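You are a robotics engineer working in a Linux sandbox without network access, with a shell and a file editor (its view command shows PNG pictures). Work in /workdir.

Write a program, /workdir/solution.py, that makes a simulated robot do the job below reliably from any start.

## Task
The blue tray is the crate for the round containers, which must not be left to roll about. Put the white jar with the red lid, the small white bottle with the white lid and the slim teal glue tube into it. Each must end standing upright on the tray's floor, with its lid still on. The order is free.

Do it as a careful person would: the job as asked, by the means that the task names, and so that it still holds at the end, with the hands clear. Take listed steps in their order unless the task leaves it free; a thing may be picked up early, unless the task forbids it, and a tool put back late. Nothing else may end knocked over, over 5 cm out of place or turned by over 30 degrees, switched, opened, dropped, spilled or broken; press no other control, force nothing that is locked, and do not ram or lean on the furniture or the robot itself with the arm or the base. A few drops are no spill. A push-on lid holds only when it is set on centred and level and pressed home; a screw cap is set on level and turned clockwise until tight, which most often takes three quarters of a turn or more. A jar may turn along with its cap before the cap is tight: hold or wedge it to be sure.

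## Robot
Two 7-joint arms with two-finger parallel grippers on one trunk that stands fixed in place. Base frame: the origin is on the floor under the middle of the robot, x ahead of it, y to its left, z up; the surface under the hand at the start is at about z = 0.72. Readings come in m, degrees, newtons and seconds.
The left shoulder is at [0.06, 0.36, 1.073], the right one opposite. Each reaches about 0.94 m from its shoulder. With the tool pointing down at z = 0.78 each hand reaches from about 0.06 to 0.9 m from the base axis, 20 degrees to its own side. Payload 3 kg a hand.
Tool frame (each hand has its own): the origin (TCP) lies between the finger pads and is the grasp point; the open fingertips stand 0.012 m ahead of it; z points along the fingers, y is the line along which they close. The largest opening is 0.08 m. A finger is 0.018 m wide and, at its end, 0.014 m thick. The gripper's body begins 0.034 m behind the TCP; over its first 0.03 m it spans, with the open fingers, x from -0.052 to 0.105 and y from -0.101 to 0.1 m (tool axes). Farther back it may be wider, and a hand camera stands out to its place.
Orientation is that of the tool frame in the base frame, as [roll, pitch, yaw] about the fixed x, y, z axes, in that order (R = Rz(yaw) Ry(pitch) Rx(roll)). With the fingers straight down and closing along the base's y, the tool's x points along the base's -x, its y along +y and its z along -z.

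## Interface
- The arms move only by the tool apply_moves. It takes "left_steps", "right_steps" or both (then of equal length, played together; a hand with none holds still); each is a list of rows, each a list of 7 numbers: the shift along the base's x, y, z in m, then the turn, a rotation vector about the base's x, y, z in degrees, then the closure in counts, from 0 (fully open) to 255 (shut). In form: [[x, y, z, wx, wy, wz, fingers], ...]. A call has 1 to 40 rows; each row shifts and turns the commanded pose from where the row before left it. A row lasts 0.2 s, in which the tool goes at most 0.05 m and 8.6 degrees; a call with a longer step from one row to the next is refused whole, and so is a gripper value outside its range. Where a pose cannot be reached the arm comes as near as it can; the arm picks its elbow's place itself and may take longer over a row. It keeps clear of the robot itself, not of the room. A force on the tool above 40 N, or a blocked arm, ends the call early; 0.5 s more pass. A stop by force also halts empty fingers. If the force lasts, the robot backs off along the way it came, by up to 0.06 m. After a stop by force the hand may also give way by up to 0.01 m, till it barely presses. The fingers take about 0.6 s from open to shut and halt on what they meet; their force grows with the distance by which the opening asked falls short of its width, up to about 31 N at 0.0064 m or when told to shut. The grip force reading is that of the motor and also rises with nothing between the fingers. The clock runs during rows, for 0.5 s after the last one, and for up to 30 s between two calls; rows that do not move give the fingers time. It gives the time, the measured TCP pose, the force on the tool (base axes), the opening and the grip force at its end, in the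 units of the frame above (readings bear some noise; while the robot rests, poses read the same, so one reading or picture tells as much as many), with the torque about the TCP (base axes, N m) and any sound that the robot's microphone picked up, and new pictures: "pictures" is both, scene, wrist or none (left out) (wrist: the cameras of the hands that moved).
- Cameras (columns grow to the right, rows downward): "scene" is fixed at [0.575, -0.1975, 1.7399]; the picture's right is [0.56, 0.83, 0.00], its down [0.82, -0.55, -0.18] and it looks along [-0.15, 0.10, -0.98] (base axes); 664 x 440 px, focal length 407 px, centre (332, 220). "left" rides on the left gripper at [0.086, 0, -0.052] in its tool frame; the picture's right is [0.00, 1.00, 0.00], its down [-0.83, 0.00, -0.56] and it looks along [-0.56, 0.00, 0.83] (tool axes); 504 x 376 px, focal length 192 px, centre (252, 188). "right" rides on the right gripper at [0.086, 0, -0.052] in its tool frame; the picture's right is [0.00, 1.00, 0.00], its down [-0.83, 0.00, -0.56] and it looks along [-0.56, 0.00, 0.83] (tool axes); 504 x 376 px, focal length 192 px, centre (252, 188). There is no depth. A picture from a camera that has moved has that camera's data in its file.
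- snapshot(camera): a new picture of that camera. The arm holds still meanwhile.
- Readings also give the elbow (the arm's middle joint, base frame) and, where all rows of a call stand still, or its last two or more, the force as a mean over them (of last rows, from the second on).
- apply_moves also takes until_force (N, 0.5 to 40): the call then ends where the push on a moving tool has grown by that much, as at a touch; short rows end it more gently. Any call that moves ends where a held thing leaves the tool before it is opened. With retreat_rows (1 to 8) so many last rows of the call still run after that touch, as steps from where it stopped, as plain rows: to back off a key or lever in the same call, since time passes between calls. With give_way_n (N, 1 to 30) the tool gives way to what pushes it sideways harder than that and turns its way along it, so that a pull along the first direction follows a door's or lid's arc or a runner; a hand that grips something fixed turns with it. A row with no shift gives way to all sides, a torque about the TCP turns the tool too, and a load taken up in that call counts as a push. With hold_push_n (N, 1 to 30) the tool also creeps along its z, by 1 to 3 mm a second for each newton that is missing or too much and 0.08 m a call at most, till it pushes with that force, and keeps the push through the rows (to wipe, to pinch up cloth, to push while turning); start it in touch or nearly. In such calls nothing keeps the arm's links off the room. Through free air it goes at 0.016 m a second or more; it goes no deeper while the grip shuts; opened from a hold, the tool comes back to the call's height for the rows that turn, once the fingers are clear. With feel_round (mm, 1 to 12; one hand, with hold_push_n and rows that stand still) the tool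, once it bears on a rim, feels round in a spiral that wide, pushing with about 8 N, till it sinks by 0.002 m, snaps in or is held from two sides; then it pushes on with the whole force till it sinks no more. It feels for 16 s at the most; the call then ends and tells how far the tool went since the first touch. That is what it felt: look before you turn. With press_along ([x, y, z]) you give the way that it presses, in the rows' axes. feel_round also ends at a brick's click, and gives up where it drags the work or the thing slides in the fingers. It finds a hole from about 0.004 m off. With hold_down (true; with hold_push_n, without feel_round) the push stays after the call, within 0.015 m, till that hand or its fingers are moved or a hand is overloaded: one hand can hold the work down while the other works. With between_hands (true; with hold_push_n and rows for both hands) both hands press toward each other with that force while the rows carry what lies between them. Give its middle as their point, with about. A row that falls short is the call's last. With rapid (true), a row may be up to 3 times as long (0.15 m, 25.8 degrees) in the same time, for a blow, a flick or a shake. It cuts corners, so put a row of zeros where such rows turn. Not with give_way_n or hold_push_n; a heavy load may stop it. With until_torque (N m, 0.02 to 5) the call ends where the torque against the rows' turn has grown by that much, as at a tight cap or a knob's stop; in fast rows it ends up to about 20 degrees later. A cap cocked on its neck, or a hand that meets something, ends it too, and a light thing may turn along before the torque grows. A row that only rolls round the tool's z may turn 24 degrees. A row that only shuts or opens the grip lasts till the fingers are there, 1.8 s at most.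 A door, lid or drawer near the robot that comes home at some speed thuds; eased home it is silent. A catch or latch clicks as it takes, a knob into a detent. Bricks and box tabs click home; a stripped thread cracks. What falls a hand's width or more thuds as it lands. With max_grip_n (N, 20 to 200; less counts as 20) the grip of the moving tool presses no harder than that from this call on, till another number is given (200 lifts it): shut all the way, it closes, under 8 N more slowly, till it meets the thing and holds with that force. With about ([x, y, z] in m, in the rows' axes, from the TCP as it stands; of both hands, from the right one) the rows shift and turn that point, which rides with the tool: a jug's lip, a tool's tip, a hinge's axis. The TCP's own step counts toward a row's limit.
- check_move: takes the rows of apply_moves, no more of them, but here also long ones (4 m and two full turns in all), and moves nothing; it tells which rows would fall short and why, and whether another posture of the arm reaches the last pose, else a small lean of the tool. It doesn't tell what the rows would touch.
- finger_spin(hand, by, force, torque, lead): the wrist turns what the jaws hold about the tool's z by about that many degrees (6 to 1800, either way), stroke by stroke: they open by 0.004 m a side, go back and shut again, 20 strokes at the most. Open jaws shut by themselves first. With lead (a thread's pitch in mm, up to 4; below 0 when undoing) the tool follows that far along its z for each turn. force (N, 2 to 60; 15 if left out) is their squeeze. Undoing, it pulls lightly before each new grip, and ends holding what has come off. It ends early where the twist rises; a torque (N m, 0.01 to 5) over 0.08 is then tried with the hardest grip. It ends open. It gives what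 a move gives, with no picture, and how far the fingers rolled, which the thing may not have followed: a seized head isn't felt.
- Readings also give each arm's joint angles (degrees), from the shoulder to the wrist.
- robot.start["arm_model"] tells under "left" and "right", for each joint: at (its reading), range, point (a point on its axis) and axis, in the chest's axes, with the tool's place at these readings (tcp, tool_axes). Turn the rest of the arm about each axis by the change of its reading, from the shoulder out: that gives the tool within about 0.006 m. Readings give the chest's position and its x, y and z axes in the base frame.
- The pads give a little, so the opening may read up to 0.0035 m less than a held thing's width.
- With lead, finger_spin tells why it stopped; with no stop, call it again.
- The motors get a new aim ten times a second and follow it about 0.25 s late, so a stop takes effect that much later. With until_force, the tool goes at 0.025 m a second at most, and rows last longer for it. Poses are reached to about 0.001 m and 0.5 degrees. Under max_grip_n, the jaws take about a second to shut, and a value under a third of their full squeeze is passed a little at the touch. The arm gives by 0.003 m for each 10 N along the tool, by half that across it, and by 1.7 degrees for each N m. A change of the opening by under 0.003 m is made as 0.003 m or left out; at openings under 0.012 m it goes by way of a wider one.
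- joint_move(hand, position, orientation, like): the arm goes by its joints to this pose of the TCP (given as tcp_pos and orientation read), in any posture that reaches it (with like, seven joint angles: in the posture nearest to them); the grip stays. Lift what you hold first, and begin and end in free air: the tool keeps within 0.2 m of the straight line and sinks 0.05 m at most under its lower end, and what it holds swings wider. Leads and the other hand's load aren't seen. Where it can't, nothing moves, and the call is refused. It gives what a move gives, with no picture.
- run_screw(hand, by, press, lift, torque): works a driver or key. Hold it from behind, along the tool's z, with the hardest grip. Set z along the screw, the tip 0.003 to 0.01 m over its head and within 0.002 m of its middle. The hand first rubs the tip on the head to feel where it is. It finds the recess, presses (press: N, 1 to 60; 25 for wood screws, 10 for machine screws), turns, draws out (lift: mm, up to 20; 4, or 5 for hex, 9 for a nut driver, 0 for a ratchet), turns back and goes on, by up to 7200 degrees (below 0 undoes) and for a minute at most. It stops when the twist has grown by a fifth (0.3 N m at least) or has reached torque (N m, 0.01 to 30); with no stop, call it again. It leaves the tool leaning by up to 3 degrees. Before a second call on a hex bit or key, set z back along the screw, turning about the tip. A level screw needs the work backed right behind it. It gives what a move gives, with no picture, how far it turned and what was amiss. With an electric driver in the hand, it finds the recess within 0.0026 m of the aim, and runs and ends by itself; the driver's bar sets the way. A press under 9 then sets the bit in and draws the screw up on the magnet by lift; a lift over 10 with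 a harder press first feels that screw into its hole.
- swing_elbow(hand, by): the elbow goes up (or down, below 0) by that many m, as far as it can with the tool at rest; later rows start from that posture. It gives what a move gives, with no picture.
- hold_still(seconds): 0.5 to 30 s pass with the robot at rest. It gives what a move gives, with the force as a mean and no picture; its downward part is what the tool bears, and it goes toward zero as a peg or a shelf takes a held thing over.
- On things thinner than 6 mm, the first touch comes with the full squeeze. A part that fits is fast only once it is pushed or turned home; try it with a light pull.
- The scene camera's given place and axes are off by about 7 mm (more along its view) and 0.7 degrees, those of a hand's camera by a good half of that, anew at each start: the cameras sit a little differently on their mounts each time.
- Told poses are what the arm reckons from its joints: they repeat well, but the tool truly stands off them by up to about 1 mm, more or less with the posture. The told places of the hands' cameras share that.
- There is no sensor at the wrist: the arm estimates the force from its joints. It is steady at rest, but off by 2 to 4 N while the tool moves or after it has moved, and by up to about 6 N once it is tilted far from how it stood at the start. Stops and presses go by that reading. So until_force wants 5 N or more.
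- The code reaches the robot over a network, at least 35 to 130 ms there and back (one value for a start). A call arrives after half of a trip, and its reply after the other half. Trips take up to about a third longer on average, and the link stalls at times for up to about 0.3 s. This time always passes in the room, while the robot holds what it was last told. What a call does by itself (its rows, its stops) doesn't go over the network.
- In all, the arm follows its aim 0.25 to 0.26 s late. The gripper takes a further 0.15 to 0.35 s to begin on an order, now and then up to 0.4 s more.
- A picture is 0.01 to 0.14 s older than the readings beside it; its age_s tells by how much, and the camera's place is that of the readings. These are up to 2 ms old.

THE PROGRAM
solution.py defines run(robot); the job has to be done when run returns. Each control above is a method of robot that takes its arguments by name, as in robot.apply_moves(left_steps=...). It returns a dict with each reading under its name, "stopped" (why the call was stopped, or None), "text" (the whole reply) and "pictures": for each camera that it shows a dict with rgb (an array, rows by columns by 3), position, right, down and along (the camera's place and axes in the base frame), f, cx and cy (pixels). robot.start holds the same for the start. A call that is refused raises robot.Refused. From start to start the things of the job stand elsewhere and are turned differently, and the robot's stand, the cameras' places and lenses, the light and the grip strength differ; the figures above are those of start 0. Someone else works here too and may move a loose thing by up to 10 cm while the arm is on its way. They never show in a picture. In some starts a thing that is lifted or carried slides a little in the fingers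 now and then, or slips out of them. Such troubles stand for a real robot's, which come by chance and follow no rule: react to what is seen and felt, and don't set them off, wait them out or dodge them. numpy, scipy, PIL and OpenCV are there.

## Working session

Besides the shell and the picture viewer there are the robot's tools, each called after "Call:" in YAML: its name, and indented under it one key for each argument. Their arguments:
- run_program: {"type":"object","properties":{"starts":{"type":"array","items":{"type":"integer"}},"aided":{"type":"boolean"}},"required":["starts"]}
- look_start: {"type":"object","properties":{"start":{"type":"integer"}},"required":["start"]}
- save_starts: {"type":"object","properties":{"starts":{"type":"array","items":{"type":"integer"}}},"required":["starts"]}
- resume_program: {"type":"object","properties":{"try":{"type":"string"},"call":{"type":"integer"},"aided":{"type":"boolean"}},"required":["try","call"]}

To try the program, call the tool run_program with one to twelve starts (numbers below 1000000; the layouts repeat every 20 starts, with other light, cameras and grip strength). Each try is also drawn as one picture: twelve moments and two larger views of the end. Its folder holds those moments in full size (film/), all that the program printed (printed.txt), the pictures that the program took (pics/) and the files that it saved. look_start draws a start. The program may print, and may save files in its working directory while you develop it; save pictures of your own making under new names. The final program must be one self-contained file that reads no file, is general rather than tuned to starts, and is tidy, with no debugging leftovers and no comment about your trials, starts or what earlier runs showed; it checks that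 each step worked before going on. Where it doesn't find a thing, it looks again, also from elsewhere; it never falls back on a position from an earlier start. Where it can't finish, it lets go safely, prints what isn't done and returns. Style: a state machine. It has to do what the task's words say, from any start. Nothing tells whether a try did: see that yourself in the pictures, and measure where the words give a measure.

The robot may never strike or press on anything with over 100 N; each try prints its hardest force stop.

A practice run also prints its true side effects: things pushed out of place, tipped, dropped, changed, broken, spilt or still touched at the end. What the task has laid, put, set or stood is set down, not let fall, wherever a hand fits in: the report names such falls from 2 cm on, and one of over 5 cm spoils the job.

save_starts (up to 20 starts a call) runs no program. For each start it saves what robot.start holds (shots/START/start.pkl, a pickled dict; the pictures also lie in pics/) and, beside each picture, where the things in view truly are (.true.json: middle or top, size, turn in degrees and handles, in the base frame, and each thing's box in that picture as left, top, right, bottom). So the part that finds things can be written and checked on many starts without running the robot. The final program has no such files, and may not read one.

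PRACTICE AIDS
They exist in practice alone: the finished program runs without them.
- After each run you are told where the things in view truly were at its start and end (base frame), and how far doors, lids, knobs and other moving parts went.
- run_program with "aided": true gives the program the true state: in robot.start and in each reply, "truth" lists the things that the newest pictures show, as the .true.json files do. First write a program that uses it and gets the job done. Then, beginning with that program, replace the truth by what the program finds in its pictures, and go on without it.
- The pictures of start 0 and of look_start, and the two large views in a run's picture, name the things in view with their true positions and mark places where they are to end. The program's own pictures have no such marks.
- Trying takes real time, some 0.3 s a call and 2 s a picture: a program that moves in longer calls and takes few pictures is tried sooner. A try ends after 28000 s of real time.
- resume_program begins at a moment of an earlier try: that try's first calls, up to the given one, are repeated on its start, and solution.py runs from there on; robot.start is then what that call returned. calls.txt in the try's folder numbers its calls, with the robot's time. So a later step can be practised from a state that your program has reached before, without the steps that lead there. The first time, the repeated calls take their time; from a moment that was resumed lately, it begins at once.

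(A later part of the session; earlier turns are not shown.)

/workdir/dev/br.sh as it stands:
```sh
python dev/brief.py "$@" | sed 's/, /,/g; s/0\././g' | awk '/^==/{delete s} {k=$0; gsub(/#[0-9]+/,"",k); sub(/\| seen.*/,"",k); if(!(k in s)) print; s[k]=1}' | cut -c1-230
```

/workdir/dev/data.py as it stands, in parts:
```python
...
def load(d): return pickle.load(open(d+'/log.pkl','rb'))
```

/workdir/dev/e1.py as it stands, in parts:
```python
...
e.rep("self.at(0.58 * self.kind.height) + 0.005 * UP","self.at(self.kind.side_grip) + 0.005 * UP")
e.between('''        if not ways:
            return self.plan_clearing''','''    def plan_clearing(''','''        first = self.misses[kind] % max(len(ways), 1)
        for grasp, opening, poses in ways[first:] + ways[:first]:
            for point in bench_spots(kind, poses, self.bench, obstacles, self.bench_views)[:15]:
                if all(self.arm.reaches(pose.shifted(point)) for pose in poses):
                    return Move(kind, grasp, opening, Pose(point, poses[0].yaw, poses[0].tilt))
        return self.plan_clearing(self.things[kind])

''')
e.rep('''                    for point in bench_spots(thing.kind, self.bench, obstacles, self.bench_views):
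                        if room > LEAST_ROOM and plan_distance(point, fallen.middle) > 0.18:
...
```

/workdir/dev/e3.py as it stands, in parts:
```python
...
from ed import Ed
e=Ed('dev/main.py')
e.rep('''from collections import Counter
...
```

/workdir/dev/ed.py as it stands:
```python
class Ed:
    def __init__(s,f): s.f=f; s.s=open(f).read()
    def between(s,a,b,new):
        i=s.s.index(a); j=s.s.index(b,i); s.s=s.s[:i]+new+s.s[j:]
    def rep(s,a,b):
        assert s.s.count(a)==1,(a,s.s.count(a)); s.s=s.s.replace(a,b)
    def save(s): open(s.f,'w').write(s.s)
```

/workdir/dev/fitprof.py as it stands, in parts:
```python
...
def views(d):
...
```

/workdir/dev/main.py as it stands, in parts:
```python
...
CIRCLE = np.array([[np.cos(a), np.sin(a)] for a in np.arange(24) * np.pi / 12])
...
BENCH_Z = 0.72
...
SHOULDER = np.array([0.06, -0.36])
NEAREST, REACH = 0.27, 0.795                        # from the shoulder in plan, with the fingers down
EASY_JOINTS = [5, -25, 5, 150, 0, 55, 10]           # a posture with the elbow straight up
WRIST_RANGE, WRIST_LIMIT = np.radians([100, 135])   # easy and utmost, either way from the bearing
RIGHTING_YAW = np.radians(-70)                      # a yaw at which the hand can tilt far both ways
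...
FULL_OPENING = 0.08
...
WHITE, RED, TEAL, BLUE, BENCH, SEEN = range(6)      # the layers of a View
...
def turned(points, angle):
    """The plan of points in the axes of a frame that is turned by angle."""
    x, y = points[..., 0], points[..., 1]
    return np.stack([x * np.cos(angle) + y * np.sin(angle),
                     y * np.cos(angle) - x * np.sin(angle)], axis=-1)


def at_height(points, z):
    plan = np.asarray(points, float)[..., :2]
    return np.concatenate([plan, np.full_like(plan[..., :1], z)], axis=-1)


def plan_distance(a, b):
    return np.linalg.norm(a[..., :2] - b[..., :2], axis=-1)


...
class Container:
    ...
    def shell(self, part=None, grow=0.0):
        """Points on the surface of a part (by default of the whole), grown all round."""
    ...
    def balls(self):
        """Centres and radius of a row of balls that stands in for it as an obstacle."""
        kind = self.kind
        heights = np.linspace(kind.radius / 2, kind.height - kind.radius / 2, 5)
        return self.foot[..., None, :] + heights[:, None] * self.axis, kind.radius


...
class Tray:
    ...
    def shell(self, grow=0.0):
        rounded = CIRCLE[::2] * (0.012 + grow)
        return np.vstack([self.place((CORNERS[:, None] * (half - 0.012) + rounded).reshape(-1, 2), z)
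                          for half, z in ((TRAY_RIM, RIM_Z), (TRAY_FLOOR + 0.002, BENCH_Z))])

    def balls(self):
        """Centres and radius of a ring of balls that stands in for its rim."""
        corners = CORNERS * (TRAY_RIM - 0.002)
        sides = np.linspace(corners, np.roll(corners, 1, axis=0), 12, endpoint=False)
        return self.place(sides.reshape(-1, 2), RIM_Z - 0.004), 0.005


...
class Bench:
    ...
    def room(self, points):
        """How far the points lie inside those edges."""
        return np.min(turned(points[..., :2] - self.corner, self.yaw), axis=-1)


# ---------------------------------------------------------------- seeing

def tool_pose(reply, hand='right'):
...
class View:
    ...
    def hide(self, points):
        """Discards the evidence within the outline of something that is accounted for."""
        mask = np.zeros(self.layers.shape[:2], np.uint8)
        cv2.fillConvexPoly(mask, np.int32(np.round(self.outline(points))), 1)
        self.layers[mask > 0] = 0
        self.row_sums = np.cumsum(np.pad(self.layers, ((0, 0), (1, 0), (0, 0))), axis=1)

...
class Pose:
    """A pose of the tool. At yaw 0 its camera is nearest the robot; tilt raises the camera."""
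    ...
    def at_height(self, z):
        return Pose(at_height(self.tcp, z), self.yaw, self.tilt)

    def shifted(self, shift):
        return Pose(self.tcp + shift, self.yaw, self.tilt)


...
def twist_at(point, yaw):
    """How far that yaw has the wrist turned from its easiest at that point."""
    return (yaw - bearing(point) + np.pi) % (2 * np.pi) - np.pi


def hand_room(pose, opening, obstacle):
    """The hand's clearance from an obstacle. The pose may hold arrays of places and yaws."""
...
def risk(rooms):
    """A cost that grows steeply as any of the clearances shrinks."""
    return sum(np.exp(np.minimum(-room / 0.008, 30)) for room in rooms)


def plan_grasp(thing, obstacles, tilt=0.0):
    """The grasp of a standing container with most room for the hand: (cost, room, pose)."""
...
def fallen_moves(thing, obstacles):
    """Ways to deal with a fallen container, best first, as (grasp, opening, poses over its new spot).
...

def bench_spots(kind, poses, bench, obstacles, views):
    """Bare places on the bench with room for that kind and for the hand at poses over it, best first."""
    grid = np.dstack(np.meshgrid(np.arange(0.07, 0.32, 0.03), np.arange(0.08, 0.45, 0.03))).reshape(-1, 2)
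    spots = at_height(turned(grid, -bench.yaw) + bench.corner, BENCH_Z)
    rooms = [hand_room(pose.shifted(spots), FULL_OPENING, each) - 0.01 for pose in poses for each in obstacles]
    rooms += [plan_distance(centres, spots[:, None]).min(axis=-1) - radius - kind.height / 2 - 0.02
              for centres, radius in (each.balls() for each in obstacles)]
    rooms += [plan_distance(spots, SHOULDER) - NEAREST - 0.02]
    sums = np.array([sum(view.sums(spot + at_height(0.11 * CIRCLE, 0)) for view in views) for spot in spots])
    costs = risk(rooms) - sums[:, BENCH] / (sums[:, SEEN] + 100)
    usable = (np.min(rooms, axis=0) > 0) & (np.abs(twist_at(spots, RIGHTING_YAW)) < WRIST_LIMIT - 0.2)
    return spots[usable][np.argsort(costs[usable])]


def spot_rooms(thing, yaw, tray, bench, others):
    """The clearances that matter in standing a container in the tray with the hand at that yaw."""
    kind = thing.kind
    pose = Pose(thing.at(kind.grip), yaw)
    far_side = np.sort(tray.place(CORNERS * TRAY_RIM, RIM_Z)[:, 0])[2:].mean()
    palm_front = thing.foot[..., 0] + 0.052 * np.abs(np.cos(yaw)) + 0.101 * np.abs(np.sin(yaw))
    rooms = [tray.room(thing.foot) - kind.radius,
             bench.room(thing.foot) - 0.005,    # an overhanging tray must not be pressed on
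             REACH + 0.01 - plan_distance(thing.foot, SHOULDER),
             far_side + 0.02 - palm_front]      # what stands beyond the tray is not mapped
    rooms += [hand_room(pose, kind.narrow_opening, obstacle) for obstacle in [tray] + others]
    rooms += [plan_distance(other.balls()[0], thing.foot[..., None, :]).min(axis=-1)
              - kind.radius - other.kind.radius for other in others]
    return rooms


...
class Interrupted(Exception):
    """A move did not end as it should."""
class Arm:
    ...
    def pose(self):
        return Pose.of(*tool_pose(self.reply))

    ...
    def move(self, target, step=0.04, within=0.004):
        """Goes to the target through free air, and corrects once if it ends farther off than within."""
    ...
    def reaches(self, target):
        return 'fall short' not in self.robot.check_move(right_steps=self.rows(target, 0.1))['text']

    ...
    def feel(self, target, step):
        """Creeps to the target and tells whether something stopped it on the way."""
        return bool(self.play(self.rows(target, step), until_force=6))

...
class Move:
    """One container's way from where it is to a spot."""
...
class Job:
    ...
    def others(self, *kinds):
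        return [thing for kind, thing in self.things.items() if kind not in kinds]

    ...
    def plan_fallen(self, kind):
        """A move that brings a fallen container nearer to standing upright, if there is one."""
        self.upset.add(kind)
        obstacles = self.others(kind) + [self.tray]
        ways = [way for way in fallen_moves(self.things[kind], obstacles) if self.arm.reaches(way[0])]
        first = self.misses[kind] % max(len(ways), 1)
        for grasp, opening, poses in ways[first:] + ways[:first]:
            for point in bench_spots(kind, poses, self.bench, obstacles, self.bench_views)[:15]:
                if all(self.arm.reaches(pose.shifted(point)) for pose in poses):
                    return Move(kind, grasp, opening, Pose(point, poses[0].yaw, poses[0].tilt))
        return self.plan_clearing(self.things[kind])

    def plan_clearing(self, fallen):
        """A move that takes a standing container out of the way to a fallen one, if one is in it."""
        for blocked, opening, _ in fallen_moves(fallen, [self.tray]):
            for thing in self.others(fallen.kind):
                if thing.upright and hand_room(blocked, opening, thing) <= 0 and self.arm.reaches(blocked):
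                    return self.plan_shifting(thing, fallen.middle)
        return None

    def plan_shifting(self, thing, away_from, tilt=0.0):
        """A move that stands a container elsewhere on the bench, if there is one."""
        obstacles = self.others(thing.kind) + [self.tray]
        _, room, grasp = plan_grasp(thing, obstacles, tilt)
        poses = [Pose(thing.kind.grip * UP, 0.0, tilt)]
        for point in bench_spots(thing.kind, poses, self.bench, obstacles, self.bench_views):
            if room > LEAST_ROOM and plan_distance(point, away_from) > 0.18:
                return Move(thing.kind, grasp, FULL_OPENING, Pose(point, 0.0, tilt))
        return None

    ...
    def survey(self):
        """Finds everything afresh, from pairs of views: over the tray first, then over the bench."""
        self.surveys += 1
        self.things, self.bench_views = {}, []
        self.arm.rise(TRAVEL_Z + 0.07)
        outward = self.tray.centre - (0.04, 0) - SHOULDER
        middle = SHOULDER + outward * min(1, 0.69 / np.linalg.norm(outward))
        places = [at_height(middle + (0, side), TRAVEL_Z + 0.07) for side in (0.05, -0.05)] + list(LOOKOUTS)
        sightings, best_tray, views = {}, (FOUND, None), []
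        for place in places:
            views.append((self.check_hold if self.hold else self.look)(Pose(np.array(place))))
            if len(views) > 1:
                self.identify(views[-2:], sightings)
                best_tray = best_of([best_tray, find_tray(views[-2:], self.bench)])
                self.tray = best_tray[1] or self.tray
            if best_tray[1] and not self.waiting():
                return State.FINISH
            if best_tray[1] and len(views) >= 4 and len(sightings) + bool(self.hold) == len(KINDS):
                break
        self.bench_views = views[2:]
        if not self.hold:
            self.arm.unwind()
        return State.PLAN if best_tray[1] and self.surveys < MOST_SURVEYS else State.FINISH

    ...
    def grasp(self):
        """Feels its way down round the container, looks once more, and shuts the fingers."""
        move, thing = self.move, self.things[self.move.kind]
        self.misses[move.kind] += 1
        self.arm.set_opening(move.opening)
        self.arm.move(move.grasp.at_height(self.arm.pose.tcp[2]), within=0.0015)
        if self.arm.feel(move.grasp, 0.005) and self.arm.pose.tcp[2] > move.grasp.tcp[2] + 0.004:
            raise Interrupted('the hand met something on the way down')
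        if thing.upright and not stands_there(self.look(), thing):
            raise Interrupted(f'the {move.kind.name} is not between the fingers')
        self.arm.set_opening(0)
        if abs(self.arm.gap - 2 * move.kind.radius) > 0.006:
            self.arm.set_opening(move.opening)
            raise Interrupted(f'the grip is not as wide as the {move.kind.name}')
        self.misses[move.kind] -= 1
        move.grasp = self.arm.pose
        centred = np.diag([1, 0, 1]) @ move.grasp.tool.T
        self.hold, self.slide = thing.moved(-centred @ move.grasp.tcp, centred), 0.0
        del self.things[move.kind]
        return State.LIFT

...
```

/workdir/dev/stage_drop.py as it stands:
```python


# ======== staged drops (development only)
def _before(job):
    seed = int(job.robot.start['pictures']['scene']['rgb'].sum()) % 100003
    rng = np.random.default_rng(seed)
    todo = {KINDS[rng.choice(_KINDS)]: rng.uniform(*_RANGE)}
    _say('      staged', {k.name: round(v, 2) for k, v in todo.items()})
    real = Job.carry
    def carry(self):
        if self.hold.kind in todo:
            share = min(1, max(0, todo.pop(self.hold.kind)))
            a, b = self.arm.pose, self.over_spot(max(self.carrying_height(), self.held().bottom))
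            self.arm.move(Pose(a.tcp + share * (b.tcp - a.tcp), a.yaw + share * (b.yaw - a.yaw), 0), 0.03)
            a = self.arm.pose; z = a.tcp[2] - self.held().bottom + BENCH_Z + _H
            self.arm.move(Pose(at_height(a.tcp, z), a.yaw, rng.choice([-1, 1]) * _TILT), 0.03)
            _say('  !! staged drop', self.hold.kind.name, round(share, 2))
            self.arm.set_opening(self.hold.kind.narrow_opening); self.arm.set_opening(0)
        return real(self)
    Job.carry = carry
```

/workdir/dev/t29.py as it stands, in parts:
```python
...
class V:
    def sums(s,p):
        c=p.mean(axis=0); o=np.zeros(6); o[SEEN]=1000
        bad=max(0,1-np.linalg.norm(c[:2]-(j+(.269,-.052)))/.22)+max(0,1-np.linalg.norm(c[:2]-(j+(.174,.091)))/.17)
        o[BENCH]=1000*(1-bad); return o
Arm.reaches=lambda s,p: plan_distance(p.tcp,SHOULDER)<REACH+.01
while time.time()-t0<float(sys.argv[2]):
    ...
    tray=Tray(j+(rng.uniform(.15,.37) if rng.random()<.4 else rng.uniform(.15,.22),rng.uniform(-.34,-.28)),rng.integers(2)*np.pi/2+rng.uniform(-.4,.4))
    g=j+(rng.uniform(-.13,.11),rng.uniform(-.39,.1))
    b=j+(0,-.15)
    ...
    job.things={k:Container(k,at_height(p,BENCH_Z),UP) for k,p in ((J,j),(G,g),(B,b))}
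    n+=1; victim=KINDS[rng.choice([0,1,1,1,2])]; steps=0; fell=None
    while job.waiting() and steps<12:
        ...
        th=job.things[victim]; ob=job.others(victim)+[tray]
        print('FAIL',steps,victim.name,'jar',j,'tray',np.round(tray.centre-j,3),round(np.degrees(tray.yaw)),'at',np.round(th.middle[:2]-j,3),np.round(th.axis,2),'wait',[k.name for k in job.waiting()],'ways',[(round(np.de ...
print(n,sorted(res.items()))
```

```bash
cd /workdir && cat > dev/e4.py <<'EOF'
import sys; sys.path.insert(0,'dev')
from ed import Ed
e=Ed('dev/main.py')
e.rep("NEAREST, REACH = 0.27, 0.795 ","NEAREST, REACH = 0.31, 0.795 ")
e.rep('''        return np.min(turned(points[..., :2] - self.corner, self.yaw), axis=-1)
''','''        return np.min(turned(points[..., :2] - self.corner, self.yaw), axis=-1)

    def place(self, local):
        return at_height(turned(local, -self.yaw) + self.corner, BENCH_Z)
''')
e.between('def bench_spots(','def spot_rooms(','''def bench_spots(kind, poses, bench, obstacles, views):
    """Bare places on the bench with room for that kind and for the hand at poses over it, best first."""
    grid = np.dstack(np.meshgrid(np.arange(0.07, 0.28, 0.02), np.arange(0.08, 0.45, 0.02))).reshape(-1, 2)
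    spots = bench.place(grid)
    rooms = [hand_room(pose.shifted(spots), FULL_OPENING, each) - 0.01 for pose in poses for each in obstacles]
    rooms += [plan_distance(centres, spots[:, None]).min(axis=-1) - radius - kind.height / 2 - 0.02
              for centres, radius in (each.balls() for each in obstacles)]
    rooms += [plan_distance(spots, SHOULDER) - NEAREST - 0.01]
    surroundings = bench.place(np.maximum(grid[:, None] + 0.11 * CIRCLE, 0.012))
    sums = np.array([sum(view.sums(ring) for view in views) for ring in surroundings])
    bare = sums[:, BENCH] / (sums[:, SEEN] + 100)
    usable = ((np.min(rooms, axis=0) > 0) & (bare > 0.85 * bare.max())
              & (np.abs(twist_at(spots, RIGHTING_YAW)) < WRIST_LIMIT - 0.2))
    return spots[usable][np.argsort((risk(rooms) - 3 * bare)[usable])]


''')
e.between('''        first = self.misses[kind] % max''','''    def plan_clearing(''','''        if not ways:
            return self.plan_clearing(self.things[kind])
        ways = ways[self.misses[kind] % len(ways):]
        for grasp, opening, poses in (way for way in ways if way[0].tilt == ways[0][0].tilt):
            for point in bench_spots(kind, poses, self.bench, obstacles, self.bench_views)[:15]:
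                if all(self.arm.reaches(pose.shifted(point)) for pose in poses):
                    return Move(kind, grasp, opening, Pose(point, poses[0].yaw, poses[0].tilt))
        return None

''')
e.rep('''        self.bench_views = views[2:]
''','''        self.bench_views = views[2:]
        for view in self.bench_views:
            view.hide(self.tray.shell(grow=0.004))
''')
e.rep('''        if self.arm.feel(move.grasp, 0.005) and self.arm.pose.tcp[2] > move.grasp.tcp[2] + 0.004:
            raise Interrupted('the hand met something on the way down')
''','''        self.arm.feel(move.grasp, 0.005)
        if self.arm.pose.tcp[2] > move.grasp.tcp[2] + 0.004:
            raise Interrupted(f'the hand did not get down round the {move.kind.name}')
''')
e.save()
e=Ed('dev/t29.py')
e.between("        c=p.mean(axis=0)","Arm.reaches","""        c=p.mean(axis=0); o=np.zeros(6); o[SEEN]=10000
        d=np.linalg.norm(np.maximum(np.abs(c[:2]-j-(.269,-.052))-(.10,.075),0))
        o[BENCH]=10000*np.interp(d,[0,.03,.05,.07,.095,.12],[.35,.59,.76,.8,.95,.98]); return o
""")
e.save()
EOF
python dev/e4.py; for s in 1 2; do OMP_NUM_THREADS=1 python dev/t29.py $s 400 > /tmp/t29_$s.txt 2>&1 & done; wait; cat /tmp/t29_[12].txt | cut -c1-250
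```

```text
FAIL 4 glue tube jar [0.381 0.187] tray [ 0.17  -0.293] 71 at [ 0.088 -0.123] [0.93 0.37 0.  ] wait ['glue tube'] ways []
FAIL 4 glue tube jar [0.431 0.187] tray [ 0.17  -0.282] 83 at [ 0.026 -0.228] [-0.35 -0.94  0.  ] wait ['glue tube'] ways []
198 [((False, 0), 2), ((True, 5), 80), ((True, 6), 100), ((True, 7), 15), ((True, 8), 1)]
FAIL 4 glue tube jar [0.481 0.137] tray [ 0.175 -0.301] 20 at [ 0.025 -0.279] [-0.23  0.97  0.  ] wait ['glue tube'] ways []
FAIL 4 bottle jar [0.381 0.087] tray [ 0.155 -0.321] 10 at [ 0.105 -0.166] [0.4  0.92 0.  ] wait ['bottle'] ways []
FAIL 4 glue tube jar [0.481 0.087] tray [ 0.354 -0.314] -14 at [0.045 0.211] [0.98 0.19 0.  ] wait ['glue tube'] ways [(0, 180)]
FAIL 3 jar jar [0.381 0.137] tray [ 0.153 -0.311] 109 at [0. 0.] [0. 0. 1.] wait ['jar'] ways [(-45, 39), (-45, 39), (-45, 39), (-45, 39), (-45, 39)]
FAIL 5 jar jar [0.381 0.187] tray [ 0.152 -0.292] 70 at [ 0.08  -0.006] [-0.34  0.94  0.  ] wait ['jar'] ways [(-20, 0), (-20, 0), (0, 30), (0, 26)]
FAIL 3 glue tube jar [0.381 0.137] tray [ 0.178 -0.284] 22 at [-0.027 -0.176] [ 0.74 -0.67  0.  ] wait ['glue tube', 'bottle'] ways []
FAIL 3 jar jar [0.481 0.087] tray [ 0.165 -0.284] 106 at [-0.007 -0.089] [0.92 0.4  0.  ] wait ['jar', 'bottle'] ways []
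202 [((False, 0), 7), ((True, 5), 83), ((True, 6), 95), ((True, 7), 17)]
```

```bash
cd /workdir && sed -e 's/^    ok=not job.waiting.*/    ok=not job.waiting(); res[ok,steps if ok else 0]+=1\n    if not ok and (job.things[victim].upright or steps>4):\n        import pickle; pickle.dump((j,g,tray,job.things,job.bench),open(f"\/tmp\/case{n}.pkl","wb")); print("case",n,"g",g-j,[(k.name,np.round(t.foot,3)) for k,t in job.things.items()])\n        if steps>4: break/' dev/t29.py > /tmp/t29b.py && OMP_NUM_THREADS=1 python /tmp/t29b.py 2 400 | grep case | cut -c1-300
```

```text
case 97 g [-0.12335136 -0.33346628] [('jar', array([0.381, 0.137, 0.72 ])), ('glue tube', array([ 0.501, -0.189,  0.72 ])), ('bottle', array([ 0.478, -0.125,  0.724]))]
case 138 g [-0.10966014 -0.18784486] [('jar', array([0.473, 0.148, 0.75 ])), ('glue tube', array([ 0.485, -0.048,  0.724])), ('bottle', array([ 0.528, -0.144,  0.724]))]
```

```bash
cd /workdir && cat > dev/e5.py <<'EOF'
import sys; sys.path.insert(0,'dev')
from ed import Ed
e=Ed('dev/main.py')
e.rep("def bench_spots(kind, poses, bench, obstacles, views):","def bench_spots(kind, poses, tray, bench, others, views):")
e.rep('''    spots = bench.place(grid)
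''','''    spots, obstacles = bench.place(grid), others + [tray]
''')
e.rep("    rooms += [plan_distance(spots, SHOULDER) - NEAREST - 0.01]\n","    rooms += [-tray.room(spots), plan_distance(spots, SHOULDER) - NEAREST - 0.01]\n")
e.rep('''        obstacles = self.others(kind) + [self.tray]
        ways = [way for way in fallen_moves(self.things[kind], obstacles) if self.arm.reaches(way[0])]
''','''        others = self.others(kind)
        ways = [way for way in fallen_moves(self.things[kind], others + [self.tray]) if self.arm.reaches(way[0])]
''')
e.rep("bench_spots(kind, poses, self.bench, obstacles, self.bench_views)","bench_spots(kind, poses, self.tray, self.bench, others, self.bench_views)")
e.rep('''        obstacles = self.others(thing.kind) + [self.tray]
        _, room, grasp = plan_grasp(thing, obstacles, tilt)
''','''        others = self.others(thing.kind)
        _, room, grasp = plan_grasp(thing, others + [self.tray], tilt)
''')
e.rep("bench_spots(thing.kind, poses, self.bench, obstacles, self.bench_views)","bench_spots(thing.kind, poses, self.tray, self.bench, others, self.bench_views)")
e.save()
e=Ed('dev/t29.py'); e.rep("w[2],job.bench,ob,","w[2],tray,job.bench,ob[:-1],"); e.save()
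EOF
python dev/e5.py
sed -e 's/^    g=j+(rng.uniform(-.13,.11),rng.uniform(-.39,.1))/    g=j+(rng.uniform(-.13,.11),rng.uniform(-.39,.1))\n    if np.linalg.norm(g-SHOULDER)>.31: continue/' -e 's/victim=KINDS\[rng.choice(\[0,1,1,1,2\])\]/victim=G/' -e 's/fell=None/fell=1/' dev/t29.py > dev/t33.py
OMP_NUM_THREADS=1 python dev/t29.py 5 300 > /tmp/t29_1.txt 2>&1 & OMP_NUM_THREADS=1 python dev/t33.py 6 300 > /tmp/t29_2.txt 2>&1; wait; cat /tmp/t29_[12].txt | cut -c1-250
```

```text
FAIL 4 bottle jar [0.481 0.187] tray [ 0.17  -0.285] -1 at [ 0.029 -0.167] [0.08 1.   0.  ] wait ['bottle'] ways []
FAIL 4 glue tube jar [0.381 0.087] tray [ 0.254 -0.286] 102 at [ 0.081 -0.208] [0.26 0.97 0.  ] wait ['glue tube'] ways []
FAIL 4 glue tube jar [0.431 0.187] tray [ 0.179 -0.318] 102 at [0.068 0.129] [ 0.99 -0.12  0.  ] wait ['glue tube'] ways [(-20, 27), (-20, 37), (0, 67), (0, 42)]
170 [((False, 0), 3), ((True, 5), 72), ((True, 6), 82), ((True, 7), 13)]
203 [((True, 4), 203)]
```

```bash
cd /workdir && (cat dev/main.py dev/tail.py dev/stage_drop.py; echo "_RANGE=(-0.2,0.4); _KINDS=[0,1,1,1,2]; _H=0.03; _TILT=0.5") > solution.py
```

```text
(no output)
```

Call:
run_program:
  starts: [20,10,44,34,57,49]
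  aided: true

```text
start 20: the program ran to its end; ended at 712 s after 464 calls; force stops 0; side effects: bead pot tipped; picture: runs/035_start20/film.png
truly, at the start (base frame, m): bead pot middle [0.431, 0.087, 0.754], turned -90.0 degrees; sorting tray top [0.621, -0.219, 0.724], turned -68.0 degrees; pill bottle middle [0.431, -0.063, 0.745], turned -90.0 degrees; glue stick middle [0.302, -0.222, 0.768], turned 74.0 degrees; kitchen scale middle [0.7, 0.035, 0.729], turned -90.0 degrees; kitchen scale tare button middle [0.614, -0.02, 0.739], slid to -0.0 (shut 0.0, open 0.002); clip box middle [0.605, 0.178, 0.733], turned -10.0 degrees; bead pot lid middle [0.431, 0.087, 0.785], turned -90.0 degrees; CLR button middle [0.922, 0.08, 0.771], slid to -0.0 (shut 0.0, open 0.002); long toy block middle [0.63, 0.26, 0.735], turned -65.0 degrees; pill bottle lid middle [0.431, -0.063, 0.767], turned -90.0 degrees; CAL button middle [0.922, 0.13, 0.771], slid to -0.0 (shut 0.0, open 0.002); checker board middle [0.775, 0.25, 0.725], turned -86.0 degrees; SCAN button middle [0.922, 0.18, 0.771], slid to -0.0 (shut 0.0, open 0.002); sorting tray middle [0.621, -0.219, 0.74], turned -68.0 degrees; camera console cord middle [0.929, -0.149, 0.727]
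truly, at the end (base frame, m): bead pot middle [0.56, -0.002, 0.756], turned -89.0 degrees; sorting tray top [0.621, -0.219, 0.724], turned -68.0 degrees; pill bottle middle [0.579, -0.239, 0.749], turned -106.0 degrees; glue stick middle [0.651, -0.2, 0.772], turned 81.0 degrees; pill bottle lid middle [0.579, -0.239, 0.771], turned -106.0 degrees; sorting tray middle [0.621, -0.219, 0.74], turned -68.0 degrees
truly, parts that move: kitchen scale tare button slides from 0 (shut) to 2 (open) mm: -0 at the start, -0 to -0 on the way, -0 at the end; CLR button slides from 0 (shut) to 2 (open) mm: -0 at the start, -0 to -0 on the way, -0 at the end; CAL button slides from 0 (shut) to 2 (open) mm: -0 at the start, -0 to -0 on the way, -0 at the end; SCAN button slides from 0 (shut) to 2 (open) mm: -0 at the start, -0 to -0 on the way, -0 at the end; console power switch turns from -22 (shut) to 22 (open) degrees: -22 at the start, -22 to -22 on the way, -22 at the end
carry was interrupted: the jar has left the fingers
Not done: the jar was not seen standing in the tray.

start 10: the program ran to its end; ended at 265 s after 166 calls; force stops 0; side effects: none; picture: runs/035_start10/film.png
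truly, at the start (base frame, m): bead pot middle [0.431, 0.137, 0.754], turned -90.0 degrees; sorting tray top [0.596, -0.153, 0.724], turned -172.0 degrees; pill bottle middle [0.431, -0.013, 0.745], turned -90.0 degrees; glue stick middle [0.39, -0.148, 0.768], turned -37.0 degrees; clip box middle [0.605, 0.228, 0.733], turned -10.0 degrees; bead pot lid middle [0.431, 0.137, 0.785], turned -90.0 degrees; long toy block middle [0.63, 0.31, 0.735], turned -65.0 degrees; kitchen scale middle [0.7, 0.085, 0.729], turned -90.0 degrees; kitchen scale tare button middle [0.614, 0.03, 0.739], slid to -0.0 (shut 0.0, open 0.002); checker board middle [0.775, 0.3, 0.725], turned -86.0 degrees; pill bottle lid middle [0.431, -0.013, 0.767], turned -90.0 degrees; sorting tray middle [0.596, -0.153, 0.74], turned -172.0 degrees; SCAN button middle [0.922, 0.23, 0.771], slid to -0.0 (shut 0.0, open 0.002); CAL button middle [0.922, 0.18, 0.771], slid to -0.0 (shut 0.0, open 0.002); CLR button middle [0.922, 0.13, 0.771], slid to -0.0 (shut 0.0, open 0.002); console power switch middle [0.931, 0.055, 0.792], turned to -22.0 degrees (shut -22.0, open 22.0)
truly, at the end (base frame, m): bead pot middle [0.577, -0.206, 0.758], turned -124.0 degrees; sorting tray top [0.596, -0.153, 0.724], turned -172.0 degrees; pill bottle middle [0.553, -0.131, 0.749], turned -123.0 degrees; glue stick middle [0.633, -0.076, 0.772], turned -70.0 degrees; bead pot lid middle [0.577, -0.206, 0.789], turned -124.0 degrees; pill bottle lid middle [0.553, -0.131, 0.771], turned -123.0 degrees; sorting tray middle [0.596, -0.153, 0.74], turned -172.0 degrees
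truly, parts that move: kitchen scale tare button slides from 0 (shut) to 2 (open) mm: -0 at the start, -0 to -0 on the way, -0 at the end; SCAN button slides from 0 (shut) to 2 (open) mm: -0 at the start, -0 to -0 on the way, -0 at the end; CAL button slides from 0 (shut) to 2 (open) mm: -0 at the start, -0 to -0 on the way, -0 at the end; CLR button slides from 0 (shut) to 2 (open) mm: -0 at the start, -0 to -0 on the way, -0 at the end; console power switch turns from -22 (shut) to 22 (open) degrees: -22 at the start, -22 to -22 on the way, -22 at the end
carry was interrupted: the bottle has left the fingers
Done: all three containers stand in the tray.

start 44: the program ran to its end; ended at 233 s after 131 calls; force stops 0; side effects: none; picture: runs/035_start44/film.png
truly, at the start (base frame, m): bead pot middle [0.431, 0.137, 0.754], turned -90.0 degrees; sorting tray top [0.591, -0.176, 0.724], turned 170.0 degrees; pill bottle middle [0.431, -0.013, 0.745], turned -90.0 degrees; glue stick middle [0.405, 0.033, 0.768], turned -85.0 degrees; clip box middle [0.605, 0.228, 0.733], turned -10.0 degrees; bead pot lid middle [0.431, 0.137, 0.785], turned -90.0 degrees; long toy block middle [0.63, 0.31, 0.735], turned -65.0 degrees; kitchen scale tare button middle [0.614, 0.03, 0.739], slid to -0.0 (shut 0.0, open 0.002); kitchen scale middle [0.7, 0.085, 0.729], turned -90.0 degrees; sorting tray middle [0.591, -0.176, 0.74], turned 170.0 degrees; checker board middle [0.775, 0.3, 0.725], turned -86.0 degrees; pill bottle lid middle [0.431, -0.013, 0.767], turned -90.0 degrees; SCAN button middle [0.922, 0.23, 0.771], slid to -0.0 (shut 0.0, open 0.002); CAL button middle [0.922, 0.18, 0.771], slid to -0.0 (shut 0.0, open 0.002); camera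 console plug middle [0.943, -0.185, 0.786], turned -90.0 degrees; CLR button middle [0.922, 0.13, 0.771], slid to -0.0 (shut 0.0, open 0.002)
truly, at the end (base frame, m): bead pot middle [0.582, -0.176, 0.758], turned -53.0 degrees; sorting tray top [0.591, -0.176, 0.724], turned 170.0 degrees; pill bottle middle [0.574, -0.247, 0.749], turned 4.0 degrees; glue stick middle [0.548, -0.088, 0.772], turned -167.0 degrees; pill bottle lid middle [0.574, -0.247, 0.771], turned 4.0 degrees; bead pot lid middle [0.582, -0.176, 0.789], turned -53.0 degrees; sorting tray middle [0.591, -0.176, 0.74], turned 170.0 degrees
truly, parts that move: kitchen scale tare button slides from 0 (shut) to 2 (open) mm: -0 at the start, -0 to -0 on the way, -0 at the end; SCAN button slides from 0 (shut) to 2 (open) mm: -0 at the start, -0 to -0 on the way, -0 at the end; CAL button slides from 0 (shut) to 2 (open) mm: -0 at the start, -0 to -0 on the way, -0 at the end; CLR button slides from 0 (shut) to 2 (open) mm: -0 at the start, -0 to -0 on the way, -0 at the end; console power switch turns from -22 (shut) to 22 (open) degrees: -22 at the start, -22 to -22 on the way, -22 at the end
carry was interrupted: the jar has left the fingers
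Done: all three containers stand in the tray.

start 34: the program ran to its end; ended at 261 s after 141 calls; force stops 0; side effects: glue stick bin4 tipped; glue stick bin4 on the floor; glue stick bin4 was dropped, not set down; picture: runs/035_start34/film.png
truly, at the start (base frame, m): bead pot middle [0.381, 0.137, 0.754], turned -90.0 degrees; sorting tray top [0.722, -0.147, 0.724], turned 2.0 degrees; pill bottle middle [0.381, -0.013, 0.745], turned -90.0 degrees; glue stick middle [0.317, -0.218, 0.768], turned -15.0 degrees; bead pot lid middle [0.381, 0.137, 0.785], turned -90.0 degrees; clip box middle [0.555, 0.228, 0.733], turned -10.0 degrees; kitchen scale tare button middle [0.564, 0.03, 0.739], slid to -0.0 (shut 0.0, open 0.002); pill bottle lid middle [0.381, -0.013, 0.767], turned -90.0 degrees; kitchen scale middle [0.65, 0.085, 0.729], turned -90.0 degrees; long toy block middle [0.58, 0.31, 0.735], turned -65.0 degrees; sorting tray middle [0.722, -0.147, 0.74], turned 2.0 degrees; checker board middle [0.725, 0.3, 0.725], turned -86.0 degrees; camera console plug middle [0.893, -0.185, 0.786], turned -90.0 degrees; CLR button middle [0.872, 0.13, 0.771], slid to -0.0 (shut 0.0, open 0.002); CAL button middle [0.872, 0.18, 0.771], slid to -0.0 (shut 0.0, open 0.002); console power switch middle [0.881, 0.055, 0.792], turned to -22.0 degrees (shut -22.0, open 22.0)
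truly, at the end (base frame, m): bead pot middle [0.698, -0.181, 0.758], turned -43.0 degrees; sorting tray top [0.722, -0.147, 0.724], turned 2.0 degrees; pill bottle middle [0.751, -0.116, 0.749], turned -136.0 degrees; glue stick middle [0.274, -1.06, 0.013], turned -3.0 degrees; bead pot lid middle [0.698, -0.181, 0.789], turned -43.0 degrees
truly, parts that move: kitchen scale tare button slides from 0 (shut) to 2 (open) mm: -0 at the start, -0 to -0 on the way, -0 at the end; CLR button slides from 0 (shut) to 2 (open) mm: -0 at the start, -0 to -0 on the way, -0 at the end; CAL button slides from 0 (shut) to 2 (open) mm: -0 at the start, -0 to -0 on the way, -0 at the end; console power switch turns from -22 (shut) to 22 (open) degrees: -22 at the start, -22 to -22 on the way, -22 at the end; SCAN button slides from 0 (shut) to 2 (open) mm: -0 at the start, -0 to -0 on the way, -0 at the end
lift was interrupted: stopped in row 6 (right hand): the held thing left the tool; the commanded pose is now the measured one
Not done: the glue tube was not seen standing in the tray.

start 57: the program ran to its end; ended at 279 s after 168 calls; force stops 0; side effects: none; picture: runs/035_start57/film.png
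truly, at the start (base frame, m): bead pot middle [0.381, 0.137, 0.754], turned -90.0 degrees; sorting tray top [0.605, -0.189, 0.724], turned 176.0 degrees; pill bottle middle [0.381, -0.013, 0.745], turned -90.0 degrees; glue stick middle [0.451, -0.183, 0.768], turned 25.0 degrees; bead pot lid middle [0.381, 0.137, 0.785], turned -90.0 degrees; clip box middle [0.555, 0.228, 0.733], turned -10.0 degrees; kitchen scale tare button middle [0.564, 0.03, 0.739], slid to -0.0 (shut 0.0, open 0.002); kitchen scale middle [0.65, 0.085, 0.729], turned -90.0 degrees; long toy block middle [0.58, 0.31, 0.735], turned -65.0 degrees; pill bottle lid middle [0.381, -0.013, 0.767], turned -90.0 degrees; sorting tray middle [0.605, -0.189, 0.74], turned 176.0 degrees; checker board middle [0.725, 0.3, 0.725], turned -86.0 degrees; CLR button middle [0.872, 0.13, 0.771], slid to -0.0 (shut 0.0, open 0.002); CAL button middle [0.872, 0.18, 0.771], slid to -0.0 (shut 0.0, open 0.002); SCAN button middle [0.872, 0.23, 0.771], slid to -0.0 (shut 0.0, open 0.002); console power switch middle [0.881, 0.055, 0.792], turned to -22.0 degrees (shut -22.0, open 22.0)
truly, at the end (base frame, m): bead pot middle [0.582, -0.233, 0.758], turned -35.0 degrees; sorting tray top [0.605, -0.189, 0.724], turned 176.0 degrees; pill bottle middle [0.629, -0.164, 0.749], turned -147.0 degrees; glue stick middle [0.567, -0.119, 0.772], turned -95.0 degrees; bead pot lid middle [0.582, -0.233, 0.789], turned -35.0 degrees; pill bottle lid middle [0.629, -0.164, 0.771], turned -147.0 degrees; sorting tray middle [0.605, -0.189, 0.74], turned 176.0 degrees
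truly, parts that move: kitchen scale tare button slides from 0 (shut) to 2 (open) mm: -0 at the start, -0 to -0 on the way, -0 at the end; CLR button slides from 0 (shut) to 2 (open) mm: -0 at the start, -0 to -0 on the way, -0 at the end; CAL button slides from 0 (shut) to 2 (open) mm: -0 at the start, -0 to -0 on the way, -0 at the end; SCAN button slides from 0 (shut) to 2 (open) mm: -0 at the start, -0 to -0 on the way, -0 at the end; console power switch turns from -22 (shut) to 22 (open) degrees: -22 at the start, -22 to -22 on the way, -22 at the end
carry was interrupted: the glue tube has left the fingers
Done: all three containers stand in the tray.

start 49: the program ran to its end; ended at 278 s after 167 calls; force stops 0; side effects: none; picture: runs/035_start49/film.png
truly, at the start (base frame, m): bead pot middle [0.431, 0.137, 0.754], turned -90.0 degrees; sorting tray top [0.592, -0.169, 0.724], turned 95.0 degrees; pill bottle middle [0.431, -0.013, 0.745], turned -90.0 degrees; glue stick middle [0.417, -0.066, 0.768], turned 66.0 degrees; bead pot lid middle [0.431, 0.137, 0.785], turned -90.0 degrees; sorting tray middle [0.592, -0.169, 0.74], turned 95.0 degrees; clip box middle [0.605, 0.228, 0.733], turned -10.0 degrees; pill bottle lid middle [0.431, -0.013, 0.767], turned -90.0 degrees; kitchen scale tare button middle [0.614, 0.03, 0.739], slid to -0.0 (shut 0.0, open 0.002); long toy block middle [0.63, 0.31, 0.735], turned -65.0 degrees; kitchen scale middle [0.7, 0.085, 0.729], turned -90.0 degrees; camera console plug middle [0.943, -0.185, 0.786], turned -90.0 degrees; checker board middle [0.775, 0.3, 0.725], turned -86.0 degrees
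truly, at the end (base frame, m): bead pot middle [0.651, -0.176, 0.758], turned -94.0 degrees; sorting tray top [0.595, -0.17, 0.724], turned 94.0 degrees; pill bottle middle [0.525, -0.177, 0.749], turned -41.0 degrees; glue stick middle [0.579, -0.14, 0.772], turned -122.0 degrees; pill bottle lid middle [0.525, -0.177, 0.771], turned -41.0 degrees; bead pot lid middle [0.651, -0.176, 0.789], turned -94.0 degrees; sorting tray middle [0.595, -0.17, 0.74], turned 94.0 degrees
truly, parts that move: kitchen scale tare button slides from 0 (shut) to 2 (open) mm: -0 at the start, -0 to -0 on the way, -0 at the end; console power switch turns from -22 (shut) to 22 (open) degrees: -22 at the start, -22 to -22 on the way, -22 at the end; CLR button slides from 0 (shut) to 2 (open) mm: -0 at the start, -0 to -0 on the way, -0 at the end; CAL button slides from 0 (shut) to 2 (open) mm: -0 at the start, -0 to -0 on the way, -0 at the end; SCAN button slides from 0 (shut) to 2 (open) mm: -0 at the start, -0 to -0 on the way, -0 at the end
carry was interrupted: the glue tube has left the fingers
Done: all three containers stand in the tray.
```

```bash
cd /workdir && cp dev/main.py solution.py && for d in runs/035_*; do echo "== $d"; grep -A1 -E '^RELEASE' $d/out.txt | grep apply | awk '{print $5,$6,$7,$9,$10}' | tr '\n' ';'; echo; done
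```

```text
== runs/035_start10
[0.3549, -0.2154, 0.7512] -60.2, 109.9];[0.6331, -0.0762, 0.7933] 0.0, 179.7];[0.5542, -0.1308, 0.7492] 0.0, -157.3];[0.5763, -0.2056, 0.768] 0.0, 150.0];
== runs/035_start20
[0.3924, -0.2616, 0.8257] -22.4, -179.9];[0.5803, -0.24, 0.7496] 0.1, -177.9];[0.65, -0.2015, 0.7931] 0.2, -180.0];
== runs/035_start34
[0.7527, -0.1168, 0.7502] -0.1, -179.5];[0.6954, -0.1825, 0.7678] 0.0, -144.3];
== runs/035_start44
[0.5515, -0.0868, 0.793] -0.2, -164.1];[0.5742, -0.2465, 0.7497] -0.2, -92.2];[0.5827, -0.1763, 0.7673] -0.2, -89.6];
== runs/035_start49
[0.6461, -0.1698, 0.7683] 0.0, -179.7];[0.5121, 0.1479, 0.778] -70.2, 110.6];[0.5231, -0.1773, 0.7499] -0.2, -176.5];[0.5792, -0.1399, 0.7936] 0.1, 178.8];
== runs/035_start57
[0.6309, -0.1644, 0.7497] 0.1, -179.8];[0.3264, -0.0118, 0.7779] -69.8, 109.6];[0.5799, -0.2343, 0.7675] -0.3, -137.8];[0.568, -0.1197, 0.7951] 0.4, 129.0];
```

```bash
cd /workdir && n=$(grep -n '!!' runs/035_start34/out.txt | head -1 | cut -d: -f1); sed -n "$((n-14)),$((n+12))p" runs/035_start34/out.txt | cut -c1-230; echo .....; sh dev/br.sh runs/035_start20 | tail -30; n=$(grep -n 'PLAN' runs/035_start20/out.txt | tail -1 | cut -d: -f1); sed -n "$((n-8)),$((n+8))p" runs/035_start20/out.txt | cut -c1-260
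```

```text
    #8 apply 1 t 33.5 [0.3147, -0.22, 0.855] [-180.0, -22.2, 178.7] gap 0.0799 F [1.1, -1.4, -0.9]  
        truth [('bead', [0.381, 0.137, 0.754], 0), ('glue', [0.317, -0.218, 0.768], 0), ('pill', [0.381, -0.013, 0.745], 0), ('sort', [0.722, -0.147, 0.74], 0)]
      contain jar -1.0 None
      contain glue tube 0.83 (array([ 0.3173, -0.2181,  0.72  ]), array([0., 0., 1.]))
      contain bottle 0.26 (array([ 0.4072, -0.2983,  0.7385]), array([-1.  ,  0.03,  0.  ]))
GRASP GLUE TUBE
     apply 2 t 35.1 [0.3147, -0.22, 0.855] [-180.0, -22.2, 178.7] gap 0.0799 F [1.2, -1.4, -0.8]  
     apply 1 t 35.9 [0.317, -0.2186, 0.855] [-180.0, -22.3, 179.2] gap 0.0799 F [1.2, -0.8, -0.1]  
     apply 14 t 39.2 [0.3172, -0.2177, 0.7906] [-179.8, -21.9, 179.1] gap 0.0799 F [1.2, 0.9, -0.8]  
    #9 apply 1 t 40.0 [0.3172, -0.2178, 0.7906] [-179.8, -21.9, 179.1] gap 0.0799 F [1.3, 0.8, -0.9]  
        truth [('bead', [0.381, 0.137, 0.754], 0), ('glue', [0.317, -0.218, 0.768], 0), ('pill', [0.381, -0.013, 0.745], 0), ('sort', [0.722, -0.147, 0.74], 0)]
     apply 2 t 41.6 [0.3172, -0.2178, 0.7906] [-179.8, -21.9, 178.7] gap 0.0241 F [2.1, 0.5, -0.7]  
LIFT GLUE TUBE
     apply 6 t 43.3 [0.3174, -0.218, 0.8935] [-179.8, -21.8, 178.7] gap 0.0 F [2.3, 1.4, -2.2] stopped in row 6 (right hand): the held thing left the tool; the commanded pose is now the measured one 
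  !! stopped in row 6 (right hand): the held thing left the tool; the commanded pose is now the measured one
RECOVER GLUE TUBE
     apply 2 t 44.3 [0.3174, -0.218, 0.8934] [-179.8, -21.9, 178.7] gap 0.0 F [2.2, 1.1, -2.0]  ['heard: thud']
     apply 2 t 45.8 [0.3174, -0.218, 0.8934] [-179.8, -21.9, 178.7] gap 0.0799 F [2.2, 1.3, -2.0]  
SURVEY GLUE TUBE
     apply 3 t 47.0 [0.3168, -0.2183, 0.9606] [-179.8, -21.8, 178.7] gap 0.0799 F [0.7, 1.7, 0.4]  
     apply 10 t 49.5 [0.6798, -0.0974, 0.9591] [180.0, -0.2, 179.9] gap 0.0799 F [2.4, 0.0, -1.1]  
    #10 apply 1 t 50.3 [0.6794, -0.0974, 0.9589] [179.9, 0.0, 180.0] gap 0.0799 F [1.0, -0.1, 1.2]  
        truth [('bead', [0.381, 0.137, 0.754], 0), ('glue', [0.274, -1.06, 0.013], 90), ('pill', [0.381, -0.013, 0.745], 0), ('sort', [0.722, -0.147, 0.74], 0)]
     apply 3 t 51.5 [0.6787, -0.1965, 0.9603] [179.8, 0.0, -179.9] gap 0.0799 F [1.1, 2.3, -1.0]  
    #11 apply 1 t 52.2 [0.6789, -0.197, 0.9601] [179.9, 0.0, 180.0] gap 0.0799 F [2.4, 0.7, -1.3]  
        truth [('bead', [0.381, 0.137, 0.754], 0), ('glue', [0.274, -1.06, 0.013], 90), ('pill', [0.381, -0.013, 0.745], 0), ('sort', [0.722, -0.147, 0.74], 0)]
      contain jar -1.0 None
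.....
== runs/035_start20
   PREP SURV
   #6 bead[.431,.087,.754] glue[.302,-.222,.768] pill[.431,-.063,.745] | seen glu(.76,[.3,-.23],'up')bot(.69,[.43,-.06],'up')jar(.77,[.43,.09],'up')
   PLAN APPR:glu#6 GRAS LIFT CARR SET_ RELE SURV
   #16 bead[.431,.087,.754] glue[.392,-.261,.768] pill[.431,-.063,.745] | seen glu(.72,[.39,-.26],'up')bot(.68,[.43,-.06],'up')jar(.76,[.43,.09],'up')
   PLAN APPR:jar#16 GRAS LIFT !!staged drop jar .31 CARR !!the jar has left the fingers RECO SURV
   #25 bead[.56,-.002,.756]/75 glue[.392,-.261,.768] pill[.431,-.063,.745] | seen jar(.71,[.53,-.0],9)glu(.72,[.39,-.26],'up')bot(.68,[.43,-.06],'up')
   PLAN APPR:jar#25 SURV
   PLAN APPR:bot#139 GRAS LIFT CARR SET_ RELE SURV
   #149 bead[.56,-.002,.756]/75 glue[.392,-.261,.768] pill[.579,-.239,.749] | seen jar(.7,[.53,-.0],9)bot(.84,[.58,-.24],'up')glu(.72,[.39,-.26],'up')
   #158 bead[.56,-.002,.756]/75 glue[.651,-.2,.772] pill[.579,-.239,.749] | seen jar(.71,[.53,.0],9)glu(.88,[.65,-.2],'up')bot(.84,[.58,-.24],'up')
   PLAN FINI
     apply 5 t 705.6 [0.3794, 0.0205, 1.03] [-179.8, -0.2, 180.0] gap 0.08 F [-1.3, -0.3, 1.5]  
    #158 apply 1 t 706.3 [0.3802, 0.0207, 1.0301] [-180.0, -0.2, -179.9] gap 0.08 F [-1.3, -0.3, 1.2]  
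        truth [('bead', [0.56, -0.002, 0.756], 75), ('glue', [0.651, -0.2, 0.772], 0), ('pill', [0.579, -0.239, 0.749], 0), ('sort', [0.621, -0.219, 0.74], 0)]
      contain jar 0.42 (array([0.6742, 0.2801, 0.75  ]), array([-0.87, -0.49,  0.  ]))
      contain glue tube 0.41 (array([ 0.6539, -0.203 ,  0.724 ]), array([0., 0., 1.]))
      contain bottle 0.52 (array([0.6131, 0.1134, 0.7385]), array([-0.17, -0.99, -0.  ]))
      tray 0.9 (array([ 0.6234, -0.221 ]), 112.4)
     joint 0 t 709.5 [0.3802, 0.0207, 1.03] [-180.0, -0.2, 180.0] gap 0.08 F [-0.4, -0.1, -0.3]  
PLAN GLUE TUBE
FINISH
     apply 9 t 711.9 [0.3993, -0.3005, 1.05] [179.7, -0.2, -179.9] gap 0.08 F [-0.3, 1.1, 0.5]  
```

```bash
cd /workdir && n=$(grep -n '#26 ' runs/035_start20/out.txt | head -1 | cut -d: -f1); sed -n "$((n-8)),$((n+3))p" runs/035_start20/out.txt | cut -c1-230; python - <<'EOF'
import pickle,numpy as np,cv2
L=pickle.load(open('runs/035_start20/log.pkl','rb'))
im=np.hstack([L[i][1]['pictures']['right']['rgb'] for i in (25,26)])
cv2.imwrite('/tmp/v.png',cv2.resize(im[...,::-1],None,fx=1.3,fy=1.3))
EOF
```

```text
     joint 0 t 126.2 [0.3794, 0.02, 1.03] [179.7, 0.3, 179.9] gap 0.08 F [-0.7, -0.9, 1.8]  
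PLAN JAR
    check [ 0.188 -0.014 -0.275 -0.324  0.293  9.255] every row is in reach
    check [ 3.20000e-02  7.80000e-02 -2.80000e-01 -5.09000e-01  1.30000e-01
  1.10098e+02] every row is in reach
    check [ 3.2000e-02  7.8000e-02 -2.8000e-01 -1.0935e+01 -1.5144e+01 -6.9901e+01] every row is in reach
APPROACH JAR
     apply 6 t 128.2 [0.5669, 0.0054, 0.9092] [179.9, -0.2, -170.9] gap 0.08 F [-1.2, 0.9, 0.8]  
    #26 apply 1 t 129.0 [0.567, 0.0052, 0.9094] [179.9, 0.0, -171.0] gap 0.08 F [-0.9, 0.4, 1.0]  
        truth [('bead', [0.56, -0.002, 0.756], 75), ('glue', [0.392, -0.261, 0.768], 0), ('pill', [0.431, -0.063, 0.745], 0), ('sort', [0.621, -0.219, 0.74], 0)]
      contain jar 0.71 (array([ 0.5306, -0.0045,  0.75  ]), array([1.  , 0.04, 0.  ]))
     apply 3 t 130.5 [0.5672, 0.007, 0.8207] [179.9, 0.0, -171.0] gap 0.08 F [-1.9, 0.4, 1.2]  
```

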